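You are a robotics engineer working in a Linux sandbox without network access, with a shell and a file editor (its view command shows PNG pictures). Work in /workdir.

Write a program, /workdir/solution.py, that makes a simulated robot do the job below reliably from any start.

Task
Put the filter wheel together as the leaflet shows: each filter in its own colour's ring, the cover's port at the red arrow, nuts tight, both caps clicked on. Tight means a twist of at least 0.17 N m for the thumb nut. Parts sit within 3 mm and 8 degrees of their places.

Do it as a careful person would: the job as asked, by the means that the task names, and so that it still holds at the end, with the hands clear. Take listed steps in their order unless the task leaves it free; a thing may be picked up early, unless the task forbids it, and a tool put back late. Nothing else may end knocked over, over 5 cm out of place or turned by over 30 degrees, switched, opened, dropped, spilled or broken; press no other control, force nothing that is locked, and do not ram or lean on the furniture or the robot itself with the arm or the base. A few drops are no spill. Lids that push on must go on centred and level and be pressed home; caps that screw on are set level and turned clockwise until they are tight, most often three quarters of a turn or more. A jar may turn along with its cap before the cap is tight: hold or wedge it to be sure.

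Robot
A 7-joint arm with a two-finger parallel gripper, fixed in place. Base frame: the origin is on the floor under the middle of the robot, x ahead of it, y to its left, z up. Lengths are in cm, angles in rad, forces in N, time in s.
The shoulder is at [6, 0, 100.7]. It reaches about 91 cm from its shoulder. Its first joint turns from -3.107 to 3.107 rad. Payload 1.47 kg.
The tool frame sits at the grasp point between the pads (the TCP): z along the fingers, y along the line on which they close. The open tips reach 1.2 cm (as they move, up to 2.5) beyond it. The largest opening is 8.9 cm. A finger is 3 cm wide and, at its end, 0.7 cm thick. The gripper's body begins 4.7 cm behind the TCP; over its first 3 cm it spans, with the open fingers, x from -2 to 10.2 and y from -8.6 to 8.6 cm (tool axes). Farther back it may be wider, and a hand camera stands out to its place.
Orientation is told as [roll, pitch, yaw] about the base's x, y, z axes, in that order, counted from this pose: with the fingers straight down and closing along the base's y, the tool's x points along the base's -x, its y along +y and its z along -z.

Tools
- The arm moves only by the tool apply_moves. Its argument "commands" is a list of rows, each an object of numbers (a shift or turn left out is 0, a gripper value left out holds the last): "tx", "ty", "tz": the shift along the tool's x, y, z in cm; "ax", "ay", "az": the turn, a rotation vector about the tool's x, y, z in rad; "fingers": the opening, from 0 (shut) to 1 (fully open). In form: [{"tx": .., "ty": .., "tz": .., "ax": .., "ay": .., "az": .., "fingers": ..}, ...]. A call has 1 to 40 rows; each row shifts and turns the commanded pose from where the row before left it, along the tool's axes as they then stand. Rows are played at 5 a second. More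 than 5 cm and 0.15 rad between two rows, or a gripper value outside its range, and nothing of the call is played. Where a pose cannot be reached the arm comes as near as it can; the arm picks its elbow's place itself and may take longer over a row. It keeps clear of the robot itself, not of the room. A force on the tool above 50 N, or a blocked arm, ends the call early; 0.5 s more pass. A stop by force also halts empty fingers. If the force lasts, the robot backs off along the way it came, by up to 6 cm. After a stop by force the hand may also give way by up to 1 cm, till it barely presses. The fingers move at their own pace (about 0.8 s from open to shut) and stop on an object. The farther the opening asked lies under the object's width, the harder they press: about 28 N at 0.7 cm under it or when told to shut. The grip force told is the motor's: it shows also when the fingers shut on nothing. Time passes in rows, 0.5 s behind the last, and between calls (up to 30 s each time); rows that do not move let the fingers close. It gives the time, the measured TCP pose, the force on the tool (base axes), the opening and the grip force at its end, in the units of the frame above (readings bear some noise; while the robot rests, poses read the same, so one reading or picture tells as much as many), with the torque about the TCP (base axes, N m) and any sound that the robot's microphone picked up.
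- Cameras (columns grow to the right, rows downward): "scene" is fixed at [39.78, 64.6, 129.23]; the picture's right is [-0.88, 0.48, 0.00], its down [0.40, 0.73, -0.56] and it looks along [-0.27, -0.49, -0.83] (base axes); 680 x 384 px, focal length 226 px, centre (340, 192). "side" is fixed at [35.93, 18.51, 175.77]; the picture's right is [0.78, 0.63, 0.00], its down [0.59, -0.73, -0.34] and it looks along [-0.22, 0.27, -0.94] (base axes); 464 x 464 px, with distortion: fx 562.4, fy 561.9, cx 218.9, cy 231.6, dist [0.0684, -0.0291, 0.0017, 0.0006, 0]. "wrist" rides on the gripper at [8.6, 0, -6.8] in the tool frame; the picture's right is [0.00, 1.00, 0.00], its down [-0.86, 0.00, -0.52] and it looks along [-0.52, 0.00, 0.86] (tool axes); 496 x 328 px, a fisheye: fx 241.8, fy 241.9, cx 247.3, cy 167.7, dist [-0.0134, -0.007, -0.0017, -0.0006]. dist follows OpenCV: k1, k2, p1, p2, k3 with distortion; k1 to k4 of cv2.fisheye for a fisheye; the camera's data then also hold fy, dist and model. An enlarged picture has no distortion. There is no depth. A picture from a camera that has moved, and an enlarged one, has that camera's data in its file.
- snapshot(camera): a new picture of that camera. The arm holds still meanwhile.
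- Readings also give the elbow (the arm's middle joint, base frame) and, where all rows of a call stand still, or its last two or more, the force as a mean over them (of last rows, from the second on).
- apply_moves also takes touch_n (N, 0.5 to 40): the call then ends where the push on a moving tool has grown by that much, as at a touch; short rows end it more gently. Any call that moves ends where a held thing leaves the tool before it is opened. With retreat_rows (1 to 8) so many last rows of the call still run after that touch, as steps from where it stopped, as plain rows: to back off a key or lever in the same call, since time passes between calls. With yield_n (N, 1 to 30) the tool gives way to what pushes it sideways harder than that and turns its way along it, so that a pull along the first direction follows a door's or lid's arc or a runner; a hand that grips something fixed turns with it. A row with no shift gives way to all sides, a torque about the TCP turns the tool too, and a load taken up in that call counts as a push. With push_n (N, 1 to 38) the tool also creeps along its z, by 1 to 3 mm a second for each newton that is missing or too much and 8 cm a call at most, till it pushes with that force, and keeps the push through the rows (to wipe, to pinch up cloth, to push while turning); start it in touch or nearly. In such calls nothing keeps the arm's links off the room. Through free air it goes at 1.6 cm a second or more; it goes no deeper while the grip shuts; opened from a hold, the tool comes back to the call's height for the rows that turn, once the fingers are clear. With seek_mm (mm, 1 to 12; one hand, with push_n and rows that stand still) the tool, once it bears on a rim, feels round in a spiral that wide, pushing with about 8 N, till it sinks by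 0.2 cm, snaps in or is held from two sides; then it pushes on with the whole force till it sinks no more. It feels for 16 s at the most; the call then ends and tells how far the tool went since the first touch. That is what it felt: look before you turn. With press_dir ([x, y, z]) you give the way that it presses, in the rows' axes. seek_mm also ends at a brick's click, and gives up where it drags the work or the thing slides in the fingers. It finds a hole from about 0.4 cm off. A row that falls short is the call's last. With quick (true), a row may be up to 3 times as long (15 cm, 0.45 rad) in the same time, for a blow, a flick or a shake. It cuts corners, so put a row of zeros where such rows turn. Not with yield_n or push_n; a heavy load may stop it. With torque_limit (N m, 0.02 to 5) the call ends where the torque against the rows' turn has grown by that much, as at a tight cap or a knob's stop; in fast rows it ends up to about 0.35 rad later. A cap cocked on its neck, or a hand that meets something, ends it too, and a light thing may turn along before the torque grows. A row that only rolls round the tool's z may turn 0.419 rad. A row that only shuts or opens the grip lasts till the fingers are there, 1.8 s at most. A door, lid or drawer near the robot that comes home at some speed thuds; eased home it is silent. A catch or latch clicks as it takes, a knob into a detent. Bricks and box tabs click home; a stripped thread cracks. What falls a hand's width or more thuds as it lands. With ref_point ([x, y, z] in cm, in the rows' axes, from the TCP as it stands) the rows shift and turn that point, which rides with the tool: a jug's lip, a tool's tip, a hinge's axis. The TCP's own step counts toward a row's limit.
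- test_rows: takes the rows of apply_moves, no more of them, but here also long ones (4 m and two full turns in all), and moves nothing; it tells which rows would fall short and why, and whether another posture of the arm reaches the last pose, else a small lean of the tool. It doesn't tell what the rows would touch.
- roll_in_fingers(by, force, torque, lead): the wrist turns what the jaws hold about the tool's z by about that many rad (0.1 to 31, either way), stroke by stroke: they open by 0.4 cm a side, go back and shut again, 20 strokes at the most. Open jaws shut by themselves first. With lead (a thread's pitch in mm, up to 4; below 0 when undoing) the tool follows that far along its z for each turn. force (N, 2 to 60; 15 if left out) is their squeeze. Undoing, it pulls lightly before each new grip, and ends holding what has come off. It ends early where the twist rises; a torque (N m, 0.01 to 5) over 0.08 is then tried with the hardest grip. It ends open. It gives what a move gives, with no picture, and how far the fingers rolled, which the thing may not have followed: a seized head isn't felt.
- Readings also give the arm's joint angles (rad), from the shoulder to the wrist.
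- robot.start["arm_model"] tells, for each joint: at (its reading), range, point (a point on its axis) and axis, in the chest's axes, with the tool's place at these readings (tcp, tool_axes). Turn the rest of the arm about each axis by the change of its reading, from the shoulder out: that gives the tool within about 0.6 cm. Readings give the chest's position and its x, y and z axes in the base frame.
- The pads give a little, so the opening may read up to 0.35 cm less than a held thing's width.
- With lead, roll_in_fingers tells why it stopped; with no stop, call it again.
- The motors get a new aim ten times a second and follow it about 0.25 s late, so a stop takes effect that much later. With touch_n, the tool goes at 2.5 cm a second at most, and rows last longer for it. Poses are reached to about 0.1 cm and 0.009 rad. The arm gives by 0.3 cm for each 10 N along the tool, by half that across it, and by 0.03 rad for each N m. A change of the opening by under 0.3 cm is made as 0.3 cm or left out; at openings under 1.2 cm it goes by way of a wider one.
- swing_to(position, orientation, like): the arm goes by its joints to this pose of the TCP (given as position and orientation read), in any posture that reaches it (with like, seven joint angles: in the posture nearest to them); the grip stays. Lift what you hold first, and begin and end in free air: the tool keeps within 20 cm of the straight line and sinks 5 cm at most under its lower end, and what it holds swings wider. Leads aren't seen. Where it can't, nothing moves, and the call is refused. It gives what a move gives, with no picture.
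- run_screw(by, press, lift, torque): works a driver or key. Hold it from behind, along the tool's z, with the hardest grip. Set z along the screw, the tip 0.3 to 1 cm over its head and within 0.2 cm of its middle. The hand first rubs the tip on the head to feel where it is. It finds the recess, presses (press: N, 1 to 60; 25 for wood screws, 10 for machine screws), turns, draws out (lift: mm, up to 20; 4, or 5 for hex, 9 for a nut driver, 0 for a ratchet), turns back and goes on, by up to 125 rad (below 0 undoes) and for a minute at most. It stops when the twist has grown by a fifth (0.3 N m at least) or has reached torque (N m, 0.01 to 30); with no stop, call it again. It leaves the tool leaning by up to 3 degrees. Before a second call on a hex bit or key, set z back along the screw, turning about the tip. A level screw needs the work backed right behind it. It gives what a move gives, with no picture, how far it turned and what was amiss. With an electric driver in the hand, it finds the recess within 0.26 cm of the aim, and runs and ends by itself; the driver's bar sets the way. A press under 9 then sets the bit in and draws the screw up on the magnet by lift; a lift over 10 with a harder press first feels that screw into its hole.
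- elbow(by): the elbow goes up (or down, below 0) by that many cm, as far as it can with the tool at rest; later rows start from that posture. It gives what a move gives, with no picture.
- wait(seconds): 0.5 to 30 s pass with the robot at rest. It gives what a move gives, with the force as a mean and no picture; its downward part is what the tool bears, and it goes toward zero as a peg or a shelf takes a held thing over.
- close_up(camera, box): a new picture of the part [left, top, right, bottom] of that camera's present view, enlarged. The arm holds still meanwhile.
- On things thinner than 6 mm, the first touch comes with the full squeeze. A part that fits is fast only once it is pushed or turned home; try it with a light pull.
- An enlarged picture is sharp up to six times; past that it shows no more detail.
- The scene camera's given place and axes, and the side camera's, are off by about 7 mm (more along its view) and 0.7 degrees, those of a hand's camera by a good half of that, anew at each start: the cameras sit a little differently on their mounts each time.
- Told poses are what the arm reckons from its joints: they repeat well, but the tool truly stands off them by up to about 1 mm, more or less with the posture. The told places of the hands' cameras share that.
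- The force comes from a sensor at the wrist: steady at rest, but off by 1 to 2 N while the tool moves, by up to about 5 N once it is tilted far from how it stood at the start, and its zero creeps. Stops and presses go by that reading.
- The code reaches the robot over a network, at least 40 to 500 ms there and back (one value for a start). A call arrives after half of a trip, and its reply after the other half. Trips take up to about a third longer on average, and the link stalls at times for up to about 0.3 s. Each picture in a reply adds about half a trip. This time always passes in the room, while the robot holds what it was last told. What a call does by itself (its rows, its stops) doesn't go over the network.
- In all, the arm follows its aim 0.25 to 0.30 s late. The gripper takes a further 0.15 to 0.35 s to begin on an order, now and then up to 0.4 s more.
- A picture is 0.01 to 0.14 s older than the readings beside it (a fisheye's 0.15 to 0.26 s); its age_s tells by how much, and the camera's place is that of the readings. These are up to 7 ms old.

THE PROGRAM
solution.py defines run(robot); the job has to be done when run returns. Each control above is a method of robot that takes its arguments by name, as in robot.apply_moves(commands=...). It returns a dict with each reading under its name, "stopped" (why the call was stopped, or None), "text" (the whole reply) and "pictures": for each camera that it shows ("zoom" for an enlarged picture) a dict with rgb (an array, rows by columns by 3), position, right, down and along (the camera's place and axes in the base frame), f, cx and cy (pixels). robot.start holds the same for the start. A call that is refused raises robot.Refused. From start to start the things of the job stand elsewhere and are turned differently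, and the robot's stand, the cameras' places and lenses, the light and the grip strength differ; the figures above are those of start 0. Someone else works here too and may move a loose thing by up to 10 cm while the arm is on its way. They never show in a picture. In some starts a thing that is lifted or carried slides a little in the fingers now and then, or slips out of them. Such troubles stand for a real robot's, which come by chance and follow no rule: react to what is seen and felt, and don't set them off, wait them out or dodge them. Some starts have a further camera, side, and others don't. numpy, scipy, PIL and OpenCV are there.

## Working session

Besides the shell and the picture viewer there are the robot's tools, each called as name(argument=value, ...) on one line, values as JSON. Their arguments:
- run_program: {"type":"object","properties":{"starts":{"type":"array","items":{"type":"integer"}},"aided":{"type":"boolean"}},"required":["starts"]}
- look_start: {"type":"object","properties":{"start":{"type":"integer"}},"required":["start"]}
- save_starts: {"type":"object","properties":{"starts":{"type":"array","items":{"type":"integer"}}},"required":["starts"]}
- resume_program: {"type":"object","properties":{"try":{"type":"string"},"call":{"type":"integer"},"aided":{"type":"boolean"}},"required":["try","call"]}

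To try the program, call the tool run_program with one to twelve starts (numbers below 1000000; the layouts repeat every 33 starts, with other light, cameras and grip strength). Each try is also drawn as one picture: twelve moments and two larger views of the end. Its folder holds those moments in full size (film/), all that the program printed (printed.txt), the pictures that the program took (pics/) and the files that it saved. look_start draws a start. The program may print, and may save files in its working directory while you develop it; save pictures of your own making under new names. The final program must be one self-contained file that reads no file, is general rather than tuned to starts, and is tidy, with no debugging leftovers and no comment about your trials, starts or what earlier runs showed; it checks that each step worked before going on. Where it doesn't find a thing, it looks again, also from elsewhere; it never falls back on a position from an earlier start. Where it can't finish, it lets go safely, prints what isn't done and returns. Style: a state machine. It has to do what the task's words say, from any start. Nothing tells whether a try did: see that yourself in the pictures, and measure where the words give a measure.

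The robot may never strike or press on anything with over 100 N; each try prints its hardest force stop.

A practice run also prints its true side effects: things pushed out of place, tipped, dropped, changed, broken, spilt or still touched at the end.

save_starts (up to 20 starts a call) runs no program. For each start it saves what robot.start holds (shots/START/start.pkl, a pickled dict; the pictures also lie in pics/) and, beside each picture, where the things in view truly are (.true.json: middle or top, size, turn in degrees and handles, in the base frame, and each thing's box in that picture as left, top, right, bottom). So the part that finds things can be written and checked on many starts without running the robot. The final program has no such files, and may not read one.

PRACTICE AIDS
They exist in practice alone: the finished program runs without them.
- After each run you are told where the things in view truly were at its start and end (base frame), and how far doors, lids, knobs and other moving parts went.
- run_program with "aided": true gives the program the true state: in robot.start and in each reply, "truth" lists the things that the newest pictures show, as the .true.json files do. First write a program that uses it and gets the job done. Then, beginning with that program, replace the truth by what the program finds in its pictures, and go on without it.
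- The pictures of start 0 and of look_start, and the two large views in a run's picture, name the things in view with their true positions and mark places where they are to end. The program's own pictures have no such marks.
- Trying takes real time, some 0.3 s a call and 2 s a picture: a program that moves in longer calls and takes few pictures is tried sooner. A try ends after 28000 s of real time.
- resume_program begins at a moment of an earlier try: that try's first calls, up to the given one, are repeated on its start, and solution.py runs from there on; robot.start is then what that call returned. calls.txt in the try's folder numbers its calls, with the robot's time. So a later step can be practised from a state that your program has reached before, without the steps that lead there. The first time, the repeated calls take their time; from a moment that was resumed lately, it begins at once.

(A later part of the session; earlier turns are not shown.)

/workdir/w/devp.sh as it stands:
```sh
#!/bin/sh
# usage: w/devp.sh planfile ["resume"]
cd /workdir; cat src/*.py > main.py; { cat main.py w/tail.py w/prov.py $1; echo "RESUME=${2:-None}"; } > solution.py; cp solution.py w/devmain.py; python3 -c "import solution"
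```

```bash
cd /workdir; cat src/00_head.py src/10_geometry.py src/20_parts.py; cat w/prov.py
```

```text
"""Puts a filter wheel together as its leaflet shows.

The order is: the disc onto the shaft and the drive pin, the shaft cap, each filter into the ring of its colour,
the cover with its port at the red arrow, the two thumb nuts, and the dust cap.

Things are found and measured by fitting the edges of their shapes to pictures from the hand's camera, which is
first calibrated on the fingers and on the disc. `Job` is the state machine. For each part it goes through

    APPROACH -> GRASP -> CARRY -> ALIGN -> INSERT -> CHECK -> FINISH_STEP

with PRESS for a cap and START_NUT and TIGHTEN for a nut. Trouble in any state leads to RECOVER, and a part that
is not where it was leads to SEARCH. Lengths are in cm, angles in rad and forces in N.
"""

import copy
import enum
import functools
import itertools

import cv2
import numpy as np
from scipy.optimize import linear_sum_assignment
from scipy.spatial.transform import Rotation

UP = np.array([0.0, 0.0, 1.0])
FINGERS_DOWN = np.diag([-1.0, 1.0, -1.0])


# ------------------------------------------------------------------ geometry

def turn(vector):
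    return cv2.Rodrigues(np.asarray(vector, float))[0]


def turn_of(matrix):
    return Rotation.from_matrix(matrix).as_rotvec()


def unit(v):
    return v / np.maximum(np.linalg.norm(v, axis=-1, keepdims=True), 1e-12)


def wrap(angle):
    return (angle + np.pi) % (2 * np.pi) - np.pi


def heading(angle):
    return np.stack([np.cos(angle), np.sin(angle), np.zeros_like(angle, float)], -1)


class Pose:
    """A place p and a turn R; `a @ b` chains poses and `a(points)` carries points out of a's frame."""

    def __init__(self, p=(0, 0, 0), R=None):
        self.p = np.array(p, float)
        self.R = np.eye(3) if R is None else np.array(R, float)

    def __call__(self, points):
        return np.asarray(points, float) @ self.R.T + self.p

    def __matmul__(self, other):
        return Pose(self(other.p), self.R @ other.R)

    @property
    def inv(self):
        return Pose(-self.p @ self.R, self.R.T)

    @property
    def yaw(self):
        return np.arctan2(self.R[1, 0], self.R[0, 0])

    @property
    def tilt(self):
        return np.arccos(np.clip(self.R[2, 2], -1, 1))

    def shifted(self, by):
        return Pose(self.p + by, self.R)

    def raised(self, by):
        return self.shifted(by * UP)

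    def at_height(self, z):
        return self.raised(z - self.p[2])

    def level_with(self, other, axis):
        """This pose, shifted along the axis as far as the other one lies that way."""
        return self.shifted(axis * ((other.p - self.p) @ axis))


def upright(p, yaw=0.0):
    return Pose(p, turn(yaw * UP))


def hand_down(p, yaw, lean=0.0):
    """The tool at p, fingers down. The camera stands out towards yaw + pi, and a lean points the fingers that way."""
    return Pose(p, turn(yaw * UP) @ FINGERS_DOWN @ turn([0, lean, 0]))


def hand_yaw(tool):
    return np.arctan2(-tool.R[0, 1], tool.R[1, 1])


class Cylinder:
    """An upright solid in a part's frame."""

    def __init__(self, radius, low, high, x=0.0, y=0.0):
        self.radius, self.low, self.high, self.xy = radius, low, high, np.array([x, y])

    def distance(self, points):
        side = np.linalg.norm(points[..., :2] - self.xy, axis=-1) - self.radius
        ends = np.maximum(self.low - points[..., 2], points[..., 2] - self.high)
        return np.where(np.minimum(side, ends) > 0, np.hypot(side, ends), np.maximum(side, ends))

    def hides(self, points, eye, margin):
        ray, start = eye - points, points[:, :2] - self.xy
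        a, b = (np.array([[self.low - margin], [self.high + margin]]) - points[:, 2]) / (ray[:, 2] + 1e-9)
        first, last = np.clip(np.minimum(a, b), 0, 1), np.clip(np.maximum(a, b), 0, 1)
        nearest = np.clip(-(start * ray[:, :2]).sum(1) / ((ray[:, :2] ** 2).sum(1) + 1e-9), first, last)
        return (last > first) & (np.linalg.norm(start + nearest[:, None] * ray[:, :2], axis=1) < self.radius + margin)

    def outline(self):
        ring = self.radius * heading(np.linspace(0, 2 * np.pi, 24, endpoint=False))
        return np.concatenate([ring + [*self.xy, z] for z in (self.low, self.high)])


class Box:
    """A solid with its faces square to its frame's axes."""

    def __init__(self, corner, opposite):
        self.low, self.high = np.minimum(corner, opposite), np.maximum(corner, opposite)

    def distance(self, points):
        out = np.maximum(self.low - points, points - self.high)
        return np.linalg.norm(np.maximum(out, 0), axis=-1) + np.minimum(out.max(-1), 0)

    def hides(self, points, eye, margin):
        ray = eye - points + 1e-9
        a, b = (self.low - margin - points) / ray, (self.high + margin - points) / ray
        return np.maximum(np.minimum(a, b).max(1), 0) < np.minimum(np.maximum(a, b).min(1), 1)

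    def outline(self):
        steps = [np.linspace(a, b, n) for a, b, n in zip(self.low, self.high, (5, 5, 3))]
        return np.array(list(itertools.product(*steps)))


class Placed:
    """A solid at a pose."""

    def __init__(self, solid, pose):
        self.solid, self.pose = solid, pose

    def distance(self, points):
        return self.solid.distance(self.pose.inv(points))

    def hides(self, points, eye, margin):
        return self.solid.hides(self.pose.inv(points), self.pose.inv(eye), margin)

    def outline(self):
        return self.pose(self.solid.outline())


class Shape:
    """A part as the edges that a camera sees of it, and as solids that hide things or stand in the way.

    An edge point is a row of four vectors: its place, its tangent, the step to the other edge of its chamfer
    (the light decides which of the two shows), and for the foot of a wall the direction from which it is seen.
    """

    def __init__(self, *solids):
        self.solids, self.walls, self.rows = list(solids), [], np.zeros((0, 4, 3))

    @staticmethod
    def _rows(points, tangents, chamfer=0.0, outward=0.0):
        return np.stack(np.broadcast_arrays(points, tangents, chamfer, outward), 1)

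    def rim(self, radius, z, x=0.0, y=0.0, foot=False, count=None, chamfer=(0.0, 0.0)):
        """A level circle; its chamfer goes so far outwards and upwards."""
        count = count or int(np.clip(36 * radius, 16, 120))
        out = heading((np.arange(count) + 0.3) * 2 * np.pi / count)
        rows = self._rows(radius * out + [x, y, z], np.cross(UP, out), chamfer[0] * out + chamfer[1] * UP, out * foot)
        self.rows = np.concatenate([self.rows, rows])
        return self

    def line(self, a, b, count=20):
        a, b = np.array(a, float), np.array(b, float)
        points = a + np.linspace(0, 1, count + 2)[1:-1, None] * (b - a)
        self.rows = np.concatenate([self.rows, self._rows(points, unit(b - a))])
        return self

    def wall(self, radius, low, high, x=0.0, y=0.0, count=8):
        """The two outlines of an upright cylinder."""
        self.walls.append((radius, np.linspace(low, high, count + 2)[1:-1], np.array([x, y, 0.0])))
        return self

    def __add__(self, other):
        both = Shape(*self.solids, *other.solids)
        both.walls, both.rows = self.walls + other.walls, np.concatenate([self.rows, other.rows])
        return both

    def at(self, pose):
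        """The shape moved to an upright pose."""
        moved = Shape(*(Placed(solid, pose) for solid in self.solids))
        moved.walls = [(radius, heights, pose(foot)) for radius, heights, foot in self.walls]
        moved.rows = self.rows @ pose.R.T + np.outer((1, 0, 0, 0), pose.p)
        return moved

    @property
    def points(self):
        return self.rows[:, 0]

    def edges(self, eye):
        """The rows of the edge points seen from `eye` (in the part's frame)."""
        outward, below = self.rows[:, 3], eye[2] < self.points[:, 2]
        rows = [self.rows[~outward.any(1) | below | ((unit(eye - self.points) * outward).sum(1) > 0.08)]]
        for radius, heights, foot in self.walls:
            to_eye = eye - foot
            away = np.hypot(*to_eye[:2])
            if away > radius + 0.2 * abs(to_eye[2]):
                for side in (-1, 1):
                    angle = np.arctan2(to_eye[1], to_eye[0]) + side * np.arccos(radius / away)
                    rows.append(self._rows(foot + radius * heading(angle) + heights[:, None] * UP, UP))
        rows = np.concatenate(rows)
        return rows[~self.hides(rows[:, 0], eye, -0.03)]

    def hides(self, points, eye, margin):
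        hidden = np.zeros(len(points), bool)
        for solid in self.solids:
            hidden |= solid.hides(points, eye, margin)
        return hidden

    def distance(self, points):
        return np.min([solid.distance(points) for solid in self.solids], axis=0)

    def outline(self):
        return np.concatenate([solid.outline() for solid in self.solids])


class Tent:
    """The standing leaflet: two leaves that lean together over its x axis."""

    HALF_WIDTH, HALF_DEPTH, HEIGHT = 21.0, 9.65, 26.5

    def distance(self, points):
        slope = unit(np.array([self.HEIGHT, self.HALF_DEPTH]))
        leaf = (np.abs(points[..., 1]) - self.HALF_DEPTH) * slope[0] + points[..., 2] * slope[1]
        leaf, end = np.maximum(leaf, points[..., 2] - self.HEIGHT), np.abs(points[..., 0]) - self.HALF_WIDTH
        return np.where(np.minimum(leaf, end) > 0, np.hypot(leaf, end), np.maximum(leaf, end))

    def hides(self, points, eye, margin):
        return (self.distance(points + np.linspace(0, 1, 12)[:, None, None] * (eye - points)) < margin).any(0)


# --------------------------------------------------------------------- parts
# Every part's frame has its origin in the middle of the face that it rests on.

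BASE_TOP, PLATE_TOP, SHAFT_TOP, POST_TOP, STUD_TOP = 4.0, 4.4, 7.3, 7.9, 9.3
POST_X, PIN_RADIUS, RING_RADIUS = 8.5, 2.1, 4.5
DISC_TOP, HUB_TOP, POCKET_FLOOR = 0.74, 1.96, 0.22
COVER_TOP, PORT_TOP = 4.4, 6.2
PORT = np.array([0.0, -RING_RADIUS, 0.0])
SIXTHS = np.arange(6) * np.pi / 3
RING_ANGLES = SIXTHS + np.pi / 6  # counted from the disc's pin hole


def stud_shape(x):
    return (Shape(Cylinder(0.3, POST_TOP, STUD_TOP - 0.1, x)).rim(0.2, STUD_TOP, x)
            .wall(0.3, STUD_TOP - 0.85, STUD_TOP - 0.1, x))


def shaft_shape():
    return (Shape(Cylinder(0.5, PLATE_TOP, SHAFT_TOP - 0.15)).rim(0.36, SHAFT_TOP, count=24)
            .rim(0.5, SHAFT_TOP - 0.14, count=24).wall(0.5, SHAFT_TOP - 0.85, SHAFT_TOP - 0.15))


def base_shape():
    shape = Shape(Box((-10, -8, 0), (10, 8, BASE_TOP - 0.25)))
    corners = [(10, 8), (-10, 8), (-10, -8), (10, -8)]
    for a, b in zip(corners, corners[1:] + corners[:1]):
        shape.line((*a, BASE_TOP - 0.2), (*b, BASE_TOP - 0.2), 30)
    shape.rim(2.48, PLATE_TOP, count=60).rim(1.5, BASE_TOP + 0.1, *PORT[:2])
    for x in (-POST_X, POST_X):
        post = Shape(Cylinder(0.7, BASE_TOP, POST_TOP, x)).rim(0.7, POST_TOP, x).wall(0.7, BASE_TOP, POST_TOP, x)
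        shape = shape + post + stud_shape(x)
    return shape + shaft_shape().wall(0.5, PLATE_TOP, SHAFT_TOP - 0.9)


def disc_shape():
    shape = Shape(Cylinder(6.6, 0, DISC_TOP), Cylinder(1.2, DISC_TOP, HUB_TOP))
    for x, y, _ in RING_RADIUS * heading(RING_ANGLES):
        shape.rim(1.96, DISC_TOP, x, y, count=40).rim(1.495, DISC_TOP, x, y, count=32)
    shape.rim(0.487, DISC_TOP, PIN_RADIUS).rim(0.28, DISC_TOP, PIN_RADIUS)
    return shape.rim(1.2, HUB_TOP).rim(0.535, HUB_TOP).rim(6.6, DISC_TOP, count=60)


def port_shape():
    x, y, top = *PORT[:2], PORT_TOP - 0.06
    shape = Shape(Cylinder(1.8, COVER_TOP, top, x, y)).rim(1.795, top, x, y, chamfer=(-0.06, 0.06))
    shape.rim(1.25, top, x, y, count=24, chamfer=(0.06, 0.06))
    return shape.rim(1.8, COVER_TOP + 0.02, x, y, foot=True).wall(1.8, COVER_TOP, top, x, y)


def cover_shape():
    ears = Box((-9.7, -1.17, COVER_TOP - 0.4), (9.7, 1.17, COVER_TOP))
    shape = Shape(Cylinder(7.25, 0, COVER_TOP), ears).rim(7.235, COVER_TOP)
    shape.rows = shape.rows[np.abs(shape.points[:, 1]) > 1.3]  # the ears are flush with the top
    for side in (-1, 1):
        shape.rim(0.41, COVER_TOP, side * POST_X, count=24)
        ear = [(side * x, y, COVER_TOP - 0.02) for x, y in ((7.3, -1.19), (9.68, -1.19), (9.68, 1.19), (7.3, 1.19))]
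        for a, b in zip(ear, ear[1:]):
            shape.line(a, b, 8)
    return shape + port_shape()


def round_shape(radius, foot, top, chamfer, bore=None):
    shape = Shape(Cylinder(radius, foot, top - chamfer)).rim(radius, foot, foot=True, count=48).wall(radius, foot, top)
    shape.rim(radius, top - chamfer, count=48, chamfer=(-chamfer, chamfer))
    return shape.rim(bore, top - chamfer, count=40, chamfer=(chamfer, chamfer)) if bore else shape


def nut_shape():
    collar = Shape(Cylinder(0.74, 0.05, 0.4)).rim(0.69, 0, foot=True, count=32, chamfer=(0.05, 0.05))
    return round_shape(1.19, 0.4, 1.4, 0, 0.33) + collar.rim(0.41, 0, count=32)


def cap_shape(radius, mouth, count):
    return round_shape(radius, 0, 1.2, 0.1).rim(mouth, 0, count=count, chamfer=(-0.1, 0.1))


def leaflet_shape():
    shape, (x, y, z) = Shape(Tent()), (Tent.HALF_WIDTH, Tent.HALF_DEPTH, Tent.HEIGHT)
    return shape.line((-x, -y, 0), (x, -y, 0), 40).line((-x, -y, 0), (-x, 0, z)).line((x, -y, 0), (x, 0, z))


def tip_depth(opening):
    """How far the fingertips reach beyond the TCP; the fingers ride on a 5.5 cm parallelogram."""
    return np.sqrt(5.5 ** 2 - (opening / 2 - 0.894) ** 2) - 3.004


def finger_edges(opening):
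    """The fingers' outlines as the hand's camera sees them, in the tool's frame."""
    half, tip, shape = opening / 2, tip_depth(opening), Shape()
    for side in (-1, 1):
        pad = [(x, side * half, tip - z) for x, z in ((1.1, 0.244), (-1.1, 0.244), (-1.4, 0.5), (-1.4, 3.0))]
        shape.line(pad[0], pad[1], 16).line(pad[2], pad[3], 16)
        shape.line((1.405, side * (half + 0.25), tip - 0.1), (1.405, side * (half + 0.6), tip - 0.1), 8)
        shoulder = [(1.156, side * (half + y), tip - z)
                    for y, z in ((0.85, 1.544), (1.15, 1.544), (1.244, 1.7), (1.244, 2.7))]
        shape.line(shoulder[0], shoulder[1], 8).line(shoulder[2], shoulder[3], 10)
    return shape


def hand_shape(opening):
    """The fingers as solids, in the tool's frame."""
    half, tip, solids = opening / 2, tip_depth(opening), []
    for side in (-1, 1):
        solids += [Box((-1.5, side * half, tip - 1.7), (1.5, side * (half + 0.7), tip)),
                   Box((-1.5, side * half, tip - 3.8), (1.5, side * (half + 1.3), tip - 1.6)),
                   Box((-1.9, side * half, -8), (1.9, side * (half + 3.2), tip - 3.7))]
    return Shape(*solids)


def hand_outline(opening):
    reach = max(6.0, opening / 2 + 4.2)
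    body = [Box((-2, -reach, -10), (2, reach, -4.7)), Box((-4, -6, -19), (4, 6, -7.7)),
            Box((4, -2.5, -11), (11, 2.5, -4.7)), Box((-5.6, -4, -12), (-4, 4, -8.7)), Cylinder(5.0, -30, -19)]
    return Shape(*hand_shape(opening).solids, *body).outline()


class Kind:
    """A sort of part: its shape, and the upright cylinder (width, middle) that the fingers take, down to `tips`."""

    def __init__(self, name, shape, width=0.0, tips=0.0, middle=(0, 0, 0), is_round=False):
        self.name, self.shape, self.width, self.is_round = name, shape, width, is_round
        self.grip = np.array(middle) + tips * UP
        self.outline = shape.outline()
        self.radius = np.linalg.norm(self.outline[:, :2], axis=1).max()
        self.height = self.outline[:, 2].max()
        self.core = np.linspace(*np.sort(shape.solids[0].outline()[:, 2])[[0, -1]], 11)[:, None] * UP
        self.middle = self.core.mean(0)
        self.end_for_end = Pose(2 * self.middle, FINGERS_DOWN)


BASE = Kind("base", base_shape())
DISC = Kind("filter disc", disc_shape(), 2.4, DISC_TOP + 0.15)
COVER = Kind("cover", cover_shape(), 3.6, COVER_TOP + 0.2, PORT)
FILTER = Kind("filter", round_shape(1.398, 0, 1.4, 0.05, 1.15).rim(1.15, 0), 2.8, 0.45, is_round=True)
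SHAFT_CAP = Kind("shaft cap", cap_shape(1.0, 0.62, 32), 2.0, 0.2, is_round=True)
NUT = Kind("thumb nut", nut_shape(), 2.4, 0.25, is_round=True)
DUST_CAP = Kind("dust cap", cap_shape(2.118, 1.935, 48), 4.24, 0.2, is_round=True)
LEAFLET = leaflet_shape()
KIT = {BASE: 1, DISC: 1, COVER: 1, FILTER: 6, SHAFT_CAP: 1, NUT: 2, DUST_CAP: 1}
SMALL, CAPS = [kind for kind in KIT if kind.is_round], (SHAFT_CAP, DUST_CAP)



# ---- provoked drops (dev only)
import json, glob
def layout_of(robot):
    T=robot.start.get('truth') or []
    for n in range(33):
        ts=[t for f in glob.glob(f'/workdir/shots/{n}/pics/*.true.json') for t in json.load(open(f))['things']]
        if T and all(any(t['name']==u['name'] and np.allclose(t['centre'],u['centre'],atol=.35) for u in ts) for t in T[:4]): return n
def drop(job,frac):
    arm=job.arm
    route=job.scout.low_route(job.seating(job.step.mouth+2.5),job.hold(job.kind.outline))
    poses=arm.path(route,2.1); poses+=[poses[-1]]*3
    d=np.array([np.linalg.norm((p.p-poses[0].p)[:2]) for p in poses]); k=int(np.argmax(d>=frac*d.max()-1e-6))
    poses=poses[:k+3]
    while len(poses)>40:
        arm.note(job.robot.apply_moves(commands=arm.rows(poses[:21])),poses[:21]); poses=poses[20:]; k-=20
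    rows=arm.rows(poses); rows[max(k-2,0)]['fingers']=float((job.kind.width+.6)/8.9)
    say(f'** DROP {job.step.name} frac {frac:.2f} row {k}/{len(rows)}')
    arm.note(job.robot.apply_moves(commands=rows),poses); arm.set_fingers(0.0)
    job.check_hold()
_carry=Job.carry; _finish=Job.finish_step; _lay=Job.lay_down_steps
def _plan(job):
    if not hasattr(job,'dev'):
        job.dev=dict(PLAN.get(layout_of(job.robot),PLAN.get('all',{}))); job.dev['drops']={k:list(v) for k,v in job.dev.get('drops',{}).items()}; say('** PLAN',layout_of(job.robot),job.dev)
    return job.dev
def lay_down_steps(job,pin):
    keep=_plan(job).get('steps'); steps=_lay(job,pin)
    return [s for s in steps if keep is None or any(s.name.startswith(k) for k in keep)]
def carry(job):
    P=_plan(job); left=P['drops'].get(job.step.name)
    if not left: return Job._carry0(job)
    try: drop(job,left.pop(0))
    except Trouble:
        job.setbacks=0
        if P.get('shoot'):
            job.clear_hand(); place=job.part.pose.p
            for yaw in (0,1.6,-1.6):
                job.scout.hover(np.r_[place[:2],job.bench.height],26.0,(yaw,0.0)); job.camera.wide(); job.camera.close(place+Box((-11,-11,0),(11,11,5)).outline())
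            t=[t for t in job.robot.truth if job.kind.name in t['name']]; say('** LANDED',t)
            if not t or t[0]['tilt']>2 or t[0]['foot_top_z'][0]>74.3 or not left: return State.DONE
        raise
    return Job._carry0(job)
Job._carry0=next(c.cell_contents for c in _carry.__closure__ if callable(c.cell_contents))
Job.carry=carry; _hook(Job,'carry'); Job.lay_down_steps=lay_down_steps

# ---- gym: turn small parts upside down, then let the program right them
def _truth(job,tag):
    job.robot.snapshot(camera='wrist'); p=job.arm.tool.p
    key={'thumb nut':'nut','shaft cap':'cap','dust cap':'cap','filter disc':'disc'}.get(job.kind.name,job.kind.name)
    t=[t for t in job.robot.truth or [] if key in t['name']]
    if t:
        t=min(t,key=lambda t:np.linalg.norm((np.array(t['centre'])-p)[:2])); say('** TRUE',tag,t['name'],t['centre'],'tilt',t['tilt'],t['foot_top_z'])
_askew=Bench.askew; _righting=Job.righting; _let_go=Job.let_go
Bench.askew=lambda bench,part: getattr(part,'invert',0)>0 or _askew(bench,part)
def righting(job,hold):
    if getattr(job.part,'invert',0)<=0: return _righting(job,hold)
    hold=hold@job.kind.end_for_end; level=np.arctan2(hold.R[0,2],-hold.R[2,2])
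    leans=np.clip([level-np.pi,level,level+np.pi],job.LEAST_LEAN,job.MOST_LEAN); tilts=np.abs(wrap(leans-level))
    return leans[tilts.argmin()],tilts.min()
def let_go(job,pose,gap=0.7):
    if gap>1: _truth(job,'held')
    _let_go(job,pose,gap)
    if gap>1: _truth(job,'free')
def _unhook(f): return next(c.cell_contents for c in f.__closure__ if callable(c.cell_contents))
Job._turn0=_unhook(Job.turn_over); Job._approach0=_unhook(Job.approach)
def turn_over(job):
    nxt=job._turn0(); _TURNED[0]=True
    if getattr(job.part,'invert',0)>0: job.part.there=False; job.part.invert-=1
    return nxt
_TURNED=[False]
def approach(job):
    part=job.part
    if _plan(job).get('gym') and part.kind.is_round:
        if not hasattr(part,'invert'): part.invert=4
        if part.there:
            say('** GYM',job.step.name,'tilt',round(part.pose.tilt,2),'invert',part.invert)
            if part.invert>0 and part.pose.tilt>(1 if part.kind is FILTER else 2.8): part.invert=0; job.setbacks=0
            elif part.invert<=0 and not part.tipped:
                say('** GYM DONE',job.step.name); job.steps.pop(0); job.setbacks=0
                return State.APPROACH if job.steps else State.RETIRE
    return job._approach0()
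Job.righting=righting; Job.let_go=let_go; Job.turn_over=turn_over; Job.approach=approach; _hook(Job,'turn_over'); _hook(Job,'approach')
```

```bash
cd /workdir; cat > w/plan032.py <<'E'
CAP=3000
PLAN={}
F=lambda *n:[f'filter {k}' for k in n]
PLAN[19]=dict(steps=['disc','shaft']+F(1,2,3,4),drops={'shaft cap':(.3,),'filter 1':(.25,),'filter 2':(.45,),'filter 3':(.6,),'filter 4':(.35,)})
PLAN[23]=dict(steps=['disc','shaft']+F(4,5,6),drops={'shaft cap':(.55,),'filter 4':(.93,),'filter 5':(.75,),'filter 6':(1,)})
PLAN[25]=dict(steps=['disc']+F(1,2,5,6),drops={'filter 1':(.15,),'filter 2':(.55,),'filter 5':(.7,),'filter 6':(.82,)})
PLAN[13]=dict(steps=['disc','shaft']+F(4,5,6),drops={'filter 4':(.7,),'filter 5':(.85,),'filter 6':(.97,)})
PLAN[26]=dict(steps=['disc','shaft']+F(1,2,3),drops={'filter 2':(.9,),'filter 3':(.8,)})
PLAN[27]=dict(steps=['disc','cover','thumb nut 1','dust'],drops={'thumb nut 1':(.9,),'dust cap':(.8,)})
E
sh w/devp.sh w/plan032.py; rm -rf w/src_032; cp -r src w/src_032
```

```text
(no output)
```

run_program(starts=[19,23,25,13,26,27], aided=true)

```text
start 19: the program ran to its end; ended at 1508 s after 508 calls; force stops 0; side effects: none; picture: runs/032_start19/film.png
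truly, at the start (base frame, cm): filter wheel base middle [16.2, 46.7, 78.6], turned -103.0 degrees; filter disc middle [-4.0, 35.0, 75.0], turned -69.0 degrees; camera filter middle [40.0, 42.8, 74.7], turned -123.0 degrees; camera filter middle [36.8, 37.1, 74.7], turned -69.0 degrees; camera filter middle [48.7, 38.7, 74.7], turned -93.0 degrees; camera filter middle [48.0, 51.8, 74.7], turned -70.0 degrees; camera filter middle [36.1, 31.6, 74.7], turned -99.0 degrees; camera filter middle [31.1, 41.6, 74.7], turned -9.0 degrees; wheel cover middle [-6.7, 58.1, 77.1], turned 6.0 degrees; shaft cap middle [31.4, 48.5, 74.6], turned -10.0 degrees; thumb nut middle [30.8, 57.1, 74.7], turned -15.0 degrees; thumb nut middle [55.9, 41.8, 74.7], turned 143.0 degrees; dust cap middle [40.7, 50.6, 74.6], turned 118.0 degrees
truly, at the end (base frame, cm): filter wheel base middle [16.2, 46.7, 78.6], turned -103.0 degrees; filter disc middle [16.2, 46.7, 79.4], turned -103.0 degrees; camera filter middle [11.8, 47.7, 79.3], turned -123.0 degrees; camera filter middle [36.8, 37.1, 74.7], turned -69.0 degrees; camera filter middle [48.7, 38.7, 74.7], turned -93.0 degrees; camera filter middle [20.6, 45.8, 79.3], turned 49.0 degrees; camera filter middle [19.3, 50.1, 79.3], turned 30.0 degrees; camera filter middle [14.8, 51.1, 79.3], turned 1.0 degrees; wheel cover middle [-6.7, 58.1, 77.1], turned 6.0 degrees; shaft cap middle [16.2, 46.7, 81.0], turned -18.0 degrees; thumb nut middle [30.8, 57.1, 74.7], turned -15.0 degrees; thumb nut middle [55.9, 41.8, 74.7], turned 143.0 degrees; dust cap middle [40.0, 50.4, 74.6], turned 119.0 degrees; leaflet middle [3.1, 80.3, 87.3], turned -2.0 degrees
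shaft cap: the part has slipped out of the fingers
filter 1: the part has slipped out of the fingers
filter 2: the part has slipped out of the fingers
filter 3: the part is not where it was
filter 3: the part has slipped out of the fingers
filter 4: the part has slipped out of the fingers
The filter wheel is put together.

start 23: the program ran to its end; ended at 866 s after 340 calls; force stops 0; side effects: none; picture: runs/032_start23/film.png
truly, at the start (base frame, cm): filter wheel base middle [12.2, 50.3, 78.6], turned -176.0 degrees; filter disc middle [-11.6, 50.8, 75.0], turned -176.0 degrees; camera filter middle [41.3, 53.9, 74.7], turned 75.0 degrees; camera filter middle [28.9, 49.0, 74.7], turned -147.0 degrees; camera filter middle [45.7, 48.9, 74.7], turned -16.0 degrees; camera filter middle [48.1, 54.6, 74.7], turned -43.0 degrees; camera filter middle [35.8, 45.5, 74.7], turned -176.0 degrees; camera filter middle [33.8, 55.6, 74.7], turned 135.0 degrees; wheel cover middle [-5.5, 70.4, 77.1], turned -11.0 degrees; shaft cap middle [28.1, 68.6, 74.6], turned -138.0 degrees; thumb nut middle [38.2, 66.3, 74.7], turned 18.0 degrees; thumb nut middle [36.8, 77.4, 74.7], turned 155.0 degrees; dust cap middle [19.2, 71.1, 74.6], turned -159.0 degrees
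truly, at the end (base frame, cm): filter wheel base middle [12.2, 50.3, 78.6], turned -176.0 degrees; filter disc middle [12.2, 50.3, 79.4], turned -177.0 degrees; camera filter middle [12.0, 54.7, 79.3], turned 77.0 degrees; camera filter middle [8.3, 52.4, 79.3], turned -110.0 degrees; camera filter middle [8.5, 47.9, 79.3], turned 13.0 degrees; camera filter middle [48.1, 54.6, 74.7], turned -43.0 degrees; camera filter middle [35.8, 45.5, 74.7], turned -176.0 degrees; camera filter middle [33.8, 55.6, 74.7], turned 135.0 degrees; wheel cover middle [-5.5, 70.4, 77.1], turned -11.0 degrees; shaft cap middle [12.2, 50.3, 81.0], turned -135.0 degrees; thumb nut middle [38.2, 66.3, 74.7], turned 18.0 degrees; thumb nut middle [36.8, 77.4, 74.7], turned 155.0 degrees; dust cap middle [19.2, 71.1, 74.6], turned -159.0 degrees
shaft cap: the part has slipped out of the fingers
filter 4: the part is not where it was
filter 4: the part has slipped out of the fingers
filter 5: the part has slipped out of the fingers
filter 6: the part has slipped out of the fingers
The filter wheel is put together.

start 25: the program ran to its end; ended at 836 s after 330 calls; force stops 0; side effects: none; picture: runs/032_start25/film.png
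truly, at the start (base frame, cm): filter wheel base middle [8.0, 46.8, 78.6], turned 3.0 degrees; filter disc middle [-14.1, 36.8, 75.0], turned -94.0 degrees; camera filter middle [31.1, 43.9, 74.7], turned 110.0 degrees; camera filter middle [16.4, 34.8, 74.7], turned -23.0 degrees; camera filter middle [38.6, 34.9, 74.7], turned -157.0 degrees; camera filter middle [37.4, 53.3, 74.7], turned 162.0 degrees; camera filter middle [27.7, 36.8, 74.7], turned -168.0 degrees; camera filter middle [18.1, 59.1, 74.7], turned -178.0 degrees; wheel cover middle [-17.0, 57.2, 77.1], turned -149.0 degrees; shaft cap middle [24.7, 54.2, 74.6], turned 16.0 degrees; thumb nut middle [28.6, 61.9, 74.7], turned 46.0 degrees; thumb nut middle [36.5, 66.2, 74.7], turned -81.0 degrees; dust cap middle [11.5, 66.0, 74.6], turned -10.0 degrees
truly, at the end (base frame, cm): filter wheel base middle [8.0, 46.8, 78.6], turned 3.0 degrees; filter disc middle [8.0, 46.8, 79.4], turned 1.0 degrees; camera filter middle [31.1, 43.9, 74.7], turned 110.0 degrees; camera filter middle [11.9, 44.7, 79.3], turned -21.0 degrees; camera filter middle [11.9, 49.2, 79.3], turned 74.0 degrees; camera filter middle [7.9, 51.4, 79.3], turned 167.0 degrees; camera filter middle [4.0, 49.1, 79.3], turned -69.0 degrees; camera filter middle [18.1, 59.1, 74.7], turned -178.0 degrees; wheel cover middle [-17.0, 57.2, 77.1], turned -149.0 degrees; shaft cap middle [24.7, 54.2, 74.6], turned 16.0 degrees; thumb nut middle [28.6, 61.9, 74.7], turned 46.0 degrees; thumb nut middle [36.5, 66.2, 74.7], turned -81.0 degrees; dust cap middle [11.5, 66.0, 74.6], turned -10.0 degrees; leaflet middle [6.3, 82.5, 87.3], turned -5.0 degrees
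filter 1: the part has slipped out of the fingers
filter 2: the part has slipped out of the fingers
filter 2: the arm did not get there: stopped in row 21: the force on the tool changed by as much as was asked; the commanded pose now lies on the row's line, as far along as the tool got
filter 5: the part has slipped out of the fingers
filter 6: the part has slipped out of the fingers
The filter wheel is put together.

start 13: the program ran to its end; ended at 660 s after 277 calls; force stops 0; side effects: none; picture: runs/032_start13/film.png
truly, at the start (base frame, cm): filter wheel base middle [37.1, 53.2, 78.6], turned -43.0 degrees; filter disc middle [13.5, 52.3, 75.0], turned 41.0 degrees; camera filter middle [52.4, 35.2, 74.7], turned -66.0 degrees; camera filter middle [29.1, 32.1, 74.7], turned 103.0 degrees; camera filter middle [46.3, 18.2, 74.7], turned -132.0 degrees; camera filter middle [56.6, 26.5, 74.7], turned 76.0 degrees; camera filter middle [39.1, 22.6, 74.7], turned 40.0 degrees; camera filter middle [31.2, 40.6, 74.7], turned -26.0 degrees; wheel cover middle [24.5, 75.4, 77.1], turned -20.0 degrees; shaft cap middle [46.2, 38.7, 74.6], turned 65.0 degrees; thumb nut middle [61.7, 36.6, 74.7], turned -154.0 degrees; thumb nut middle [68.2, 33.7, 74.7], turned 101.0 degrees; dust cap middle [59.3, 43.3, 74.6], turned 6.0 degrees
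truly, at the end (base frame, cm): filter wheel base middle [37.1, 53.3, 78.6], turned -42.0 degrees; filter disc middle [37.1, 53.3, 79.4], turned -43.0 degrees; camera filter middle [34.1, 50.0, 79.3], turned -92.0 degrees; camera filter middle [38.4, 49.0, 79.3], turned 136.0 degrees; camera filter middle [41.5, 52.4, 79.3], turned -115.0 degrees; camera filter middle [56.6, 26.5, 74.7], turned 76.0 degrees; camera filter middle [39.1, 22.6, 74.7], turned 40.0 degrees; camera filter middle [31.2, 40.6, 74.7], turned -26.0 degrees; wheel cover middle [24.5, 75.4, 77.1], turned -20.0 degrees; shaft cap middle [37.1, 53.3, 81.0], turned 62.0 degrees; thumb nut middle [61.7, 36.6, 74.7], turned -154.0 degrees; thumb nut middle [68.2, 33.7, 74.7], turned 101.0 degrees; dust cap middle [59.3, 43.3, 74.6], turned 6.0 degrees; leaflet middle [64.6, 69.9, 87.3], turned -44.0 degrees
filter 4: the part has slipped out of the fingers
filter 5: the part has slipped out of the fingers
filter 6: the part has slipped out of the fingers
The filter wheel is put together.

start 26: the program crashed; ended at 2052 s after 560 calls; force stops 0; side effects: none; picture: runs/032_start26/film.png
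truly, at the start (base frame, cm): filter wheel base middle [49.1, 22.3, 78.6], turned -45.0 degrees; filter disc middle [26.1, 29.1, 75.0], turned -20.0 degrees; camera filter middle [72.1, 6.1, 74.7], turned -175.0 degrees; camera filter middle [39.0, 10.4, 74.7], turned -99.0 degrees; camera filter middle [49.6, -2.4, 74.7], turned -54.0 degrees; camera filter middle [66.8, -5.1, 74.7], turned -73.0 degrees; camera filter middle [65.3, 10.6, 74.7], turned -28.0 degrees; camera filter middle [62.4, 4.6, 74.7], turned -110.0 degrees; wheel cover middle [37.3, 48.3, 77.1], turned -30.0 degrees; shaft cap middle [60.8, 12.5, 74.6], turned -45.0 degrees; thumb nut middle [68.9, 19.5, 74.7], turned -55.0 degrees; thumb nut middle [79.4, 12.7, 74.7], turned -8.0 degrees; dust cap middle [65.9, 28.9, 74.6], turned 111.0 degrees
truly, at the end (base frame, cm): filter wheel base middle [49.1, 22.3, 78.6], turned -45.0 degrees; filter disc middle [49.1, 22.3, 79.4], turned -45.0 degrees; camera filter middle [72.1, 6.1, 74.7], turned -175.0 degrees; camera filter middle [39.0, 10.4, 74.7], turned -99.0 degrees; camera filter middle [49.6, -2.4, 74.7], turned -54.0 degrees; camera filter middle [52.4, 25.5, 79.3], turned -69.0 degrees; camera filter middle [48.0, 26.7, 79.3], turned 72.0 degrees; camera filter middle [50.4, 18.1, 79.6], turned 175.0 degrees; wheel cover middle [37.3, 48.3, 77.1], turned -30.0 degrees; shaft cap middle [49.1, 22.3, 81.0], turned -41.0 degrees; thumb nut middle [68.9, 19.5, 74.7], turned -55.0 degrees; thumb nut middle [79.4, 12.7, 74.7], turned -8.0 degrees; dust cap middle [65.9, 28.9, 74.6], turned 111.0 degrees; leaflet middle [71.6, 45.0, 87.3], turned -42.0 degrees
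filter 2: the part has slipped out of the fingers
filter 3: the part has slipped out of the fingers
filter 3: the part is not where it was
filter 3: the part is not where it was
Traceback (most recent call last):
  File "solution.py", line 2245, in run
    job.run()
    ~~~~~~~^^
  File "solution.py", line 1483, in run
    self.state = getattr(self, self.state.name.lower())()
                 ~~~~~~~~~~~~~~~~~~~~~~~~~~~~~~~~~~~~~~^^
  File "solution.py", line 2222, in g
    try: return f(job,*a,**k)
                ~^^^^^^^^^^^^
  File "solution.py", line 2094, in search
    if not self.scout.seek(part):
           ~~~~~~~~~~~~~~~^^^^^^
  File "solution.py", line 1405, in seek
    self.take_stock([view])
    ~~~~~~~~~~~~~~~^^^^^^^^
  File "solution.py", line 1363, in take_stock
    self.find_stray(views[-1], part)
    ~~~~~~~~~~~~~~~^^^^^^^^^^^^^^^^^
  File "solution.py", line 1312, in find_stray
    self.examine(part.kind, middle, enough)
    ~~~~~~~~~~~~^^^^^^^^^^^^^^^^^^^^^^^^^^^
  File "solution.py", line 1327, in examine
    self.hover(middle, 0.0, (yaw, yaw / 2, 0.0))
    ~~~~~~~~~~^^^^^^^^^^^^^^^^^^^^^^^^^^^^^^^^^^
  File "solution.py", line 1174, in hover
    if self.arm.can_reach(*self.route(goal)):
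       ~~~~~~~~~~~~~~~~~~^^^^^^^^^^^^^^^^^^^
  File "solution.py", line 905, in can_reach
    return "would fall short" not in self.robot.test_rows(commands=self.rows(poses[:41]))
                                     ~~~~~~~~~~~~~~~~~~~~^^^^^^^^^^^^^^^^^^^^^^^^^^^^^^^^
  File "solution.py", line 2161, in call
    if t-_T0>globals().get('CAP',1e9): raise RuntimeError('dev cap')
                                       ^^^^^^^^^^^^^^^^^^^^^^^^^^^^^
RuntimeError: dev cap

start 27: the program ran to its end; ended at 909 s after 296 calls; force stops 0; side effects: none; picture: runs/032_start27/film.png
truly, at the start (base frame, cm): filter wheel base middle [18.7, 49.0, 78.6], turned -3.0 degrees; filter disc middle [-3.6, 39.0, 75.0], turned 22.0 degrees; camera filter middle [44.3, 52.3, 74.7], turned -25.0 degrees; camera filter middle [25.8, 33.6, 74.7], turned -112.0 degrees; camera filter middle [45.6, 33.3, 74.7], turned 78.0 degrees; camera filter middle [38.4, 37.7, 74.7], turned 169.0 degrees; camera filter middle [33.6, 34.8, 74.7], turned -90.0 degrees; camera filter middle [37.8, 47.9, 74.7], turned 110.0 degrees; wheel cover middle [-6.9, 63.4, 77.1], turned 7.0 degrees; shaft cap middle [32.6, 56.7, 74.6], turned -9.0 degrees; thumb nut middle [39.6, 58.9, 74.7], turned -52.0 degrees; thumb nut middle [46.0, 61.0, 74.7], turned 54.0 degrees; dust cap middle [26.1, 64.1, 74.6], turned 87.0 degrees
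truly, at the end (base frame, cm): filter wheel base middle [18.7, 49.1, 78.6], turned -3.0 degrees; filter disc middle [18.7, 49.1, 79.4], turned -3.0 degrees; camera filter middle [44.3, 52.3, 74.7], turned -25.0 degrees; camera filter middle [25.8, 33.6, 74.7], turned -112.0 degrees; camera filter middle [45.6, 33.3, 74.7], turned 78.0 degrees; camera filter middle [38.4, 37.7, 74.7], turned 169.0 degrees; camera filter middle [33.6, 34.8, 74.7], turned -90.0 degrees; camera filter middle [37.8, 47.9, 74.7], turned 110.0 degrees; wheel cover middle [18.6, 49.2, 81.1], turned -3.0 degrees; shaft cap middle [32.6, 56.7, 74.6], turned -9.0 degrees; thumb nut middle [27.2, 48.7, 83.1], turned -170.0 degrees; thumb nut middle [46.0, 61.0, 74.7], turned 54.0 degrees; dust cap middle [18.4, 44.7, 83.8], turned 81.0 degrees; leaflet middle [29.6, 81.6, 87.3], turned 0.0 degrees
thumb nut 1: the part has slipped out of the fingers
dust cap: the part has slipped out of the fingers
The filter wheel is put together.
```

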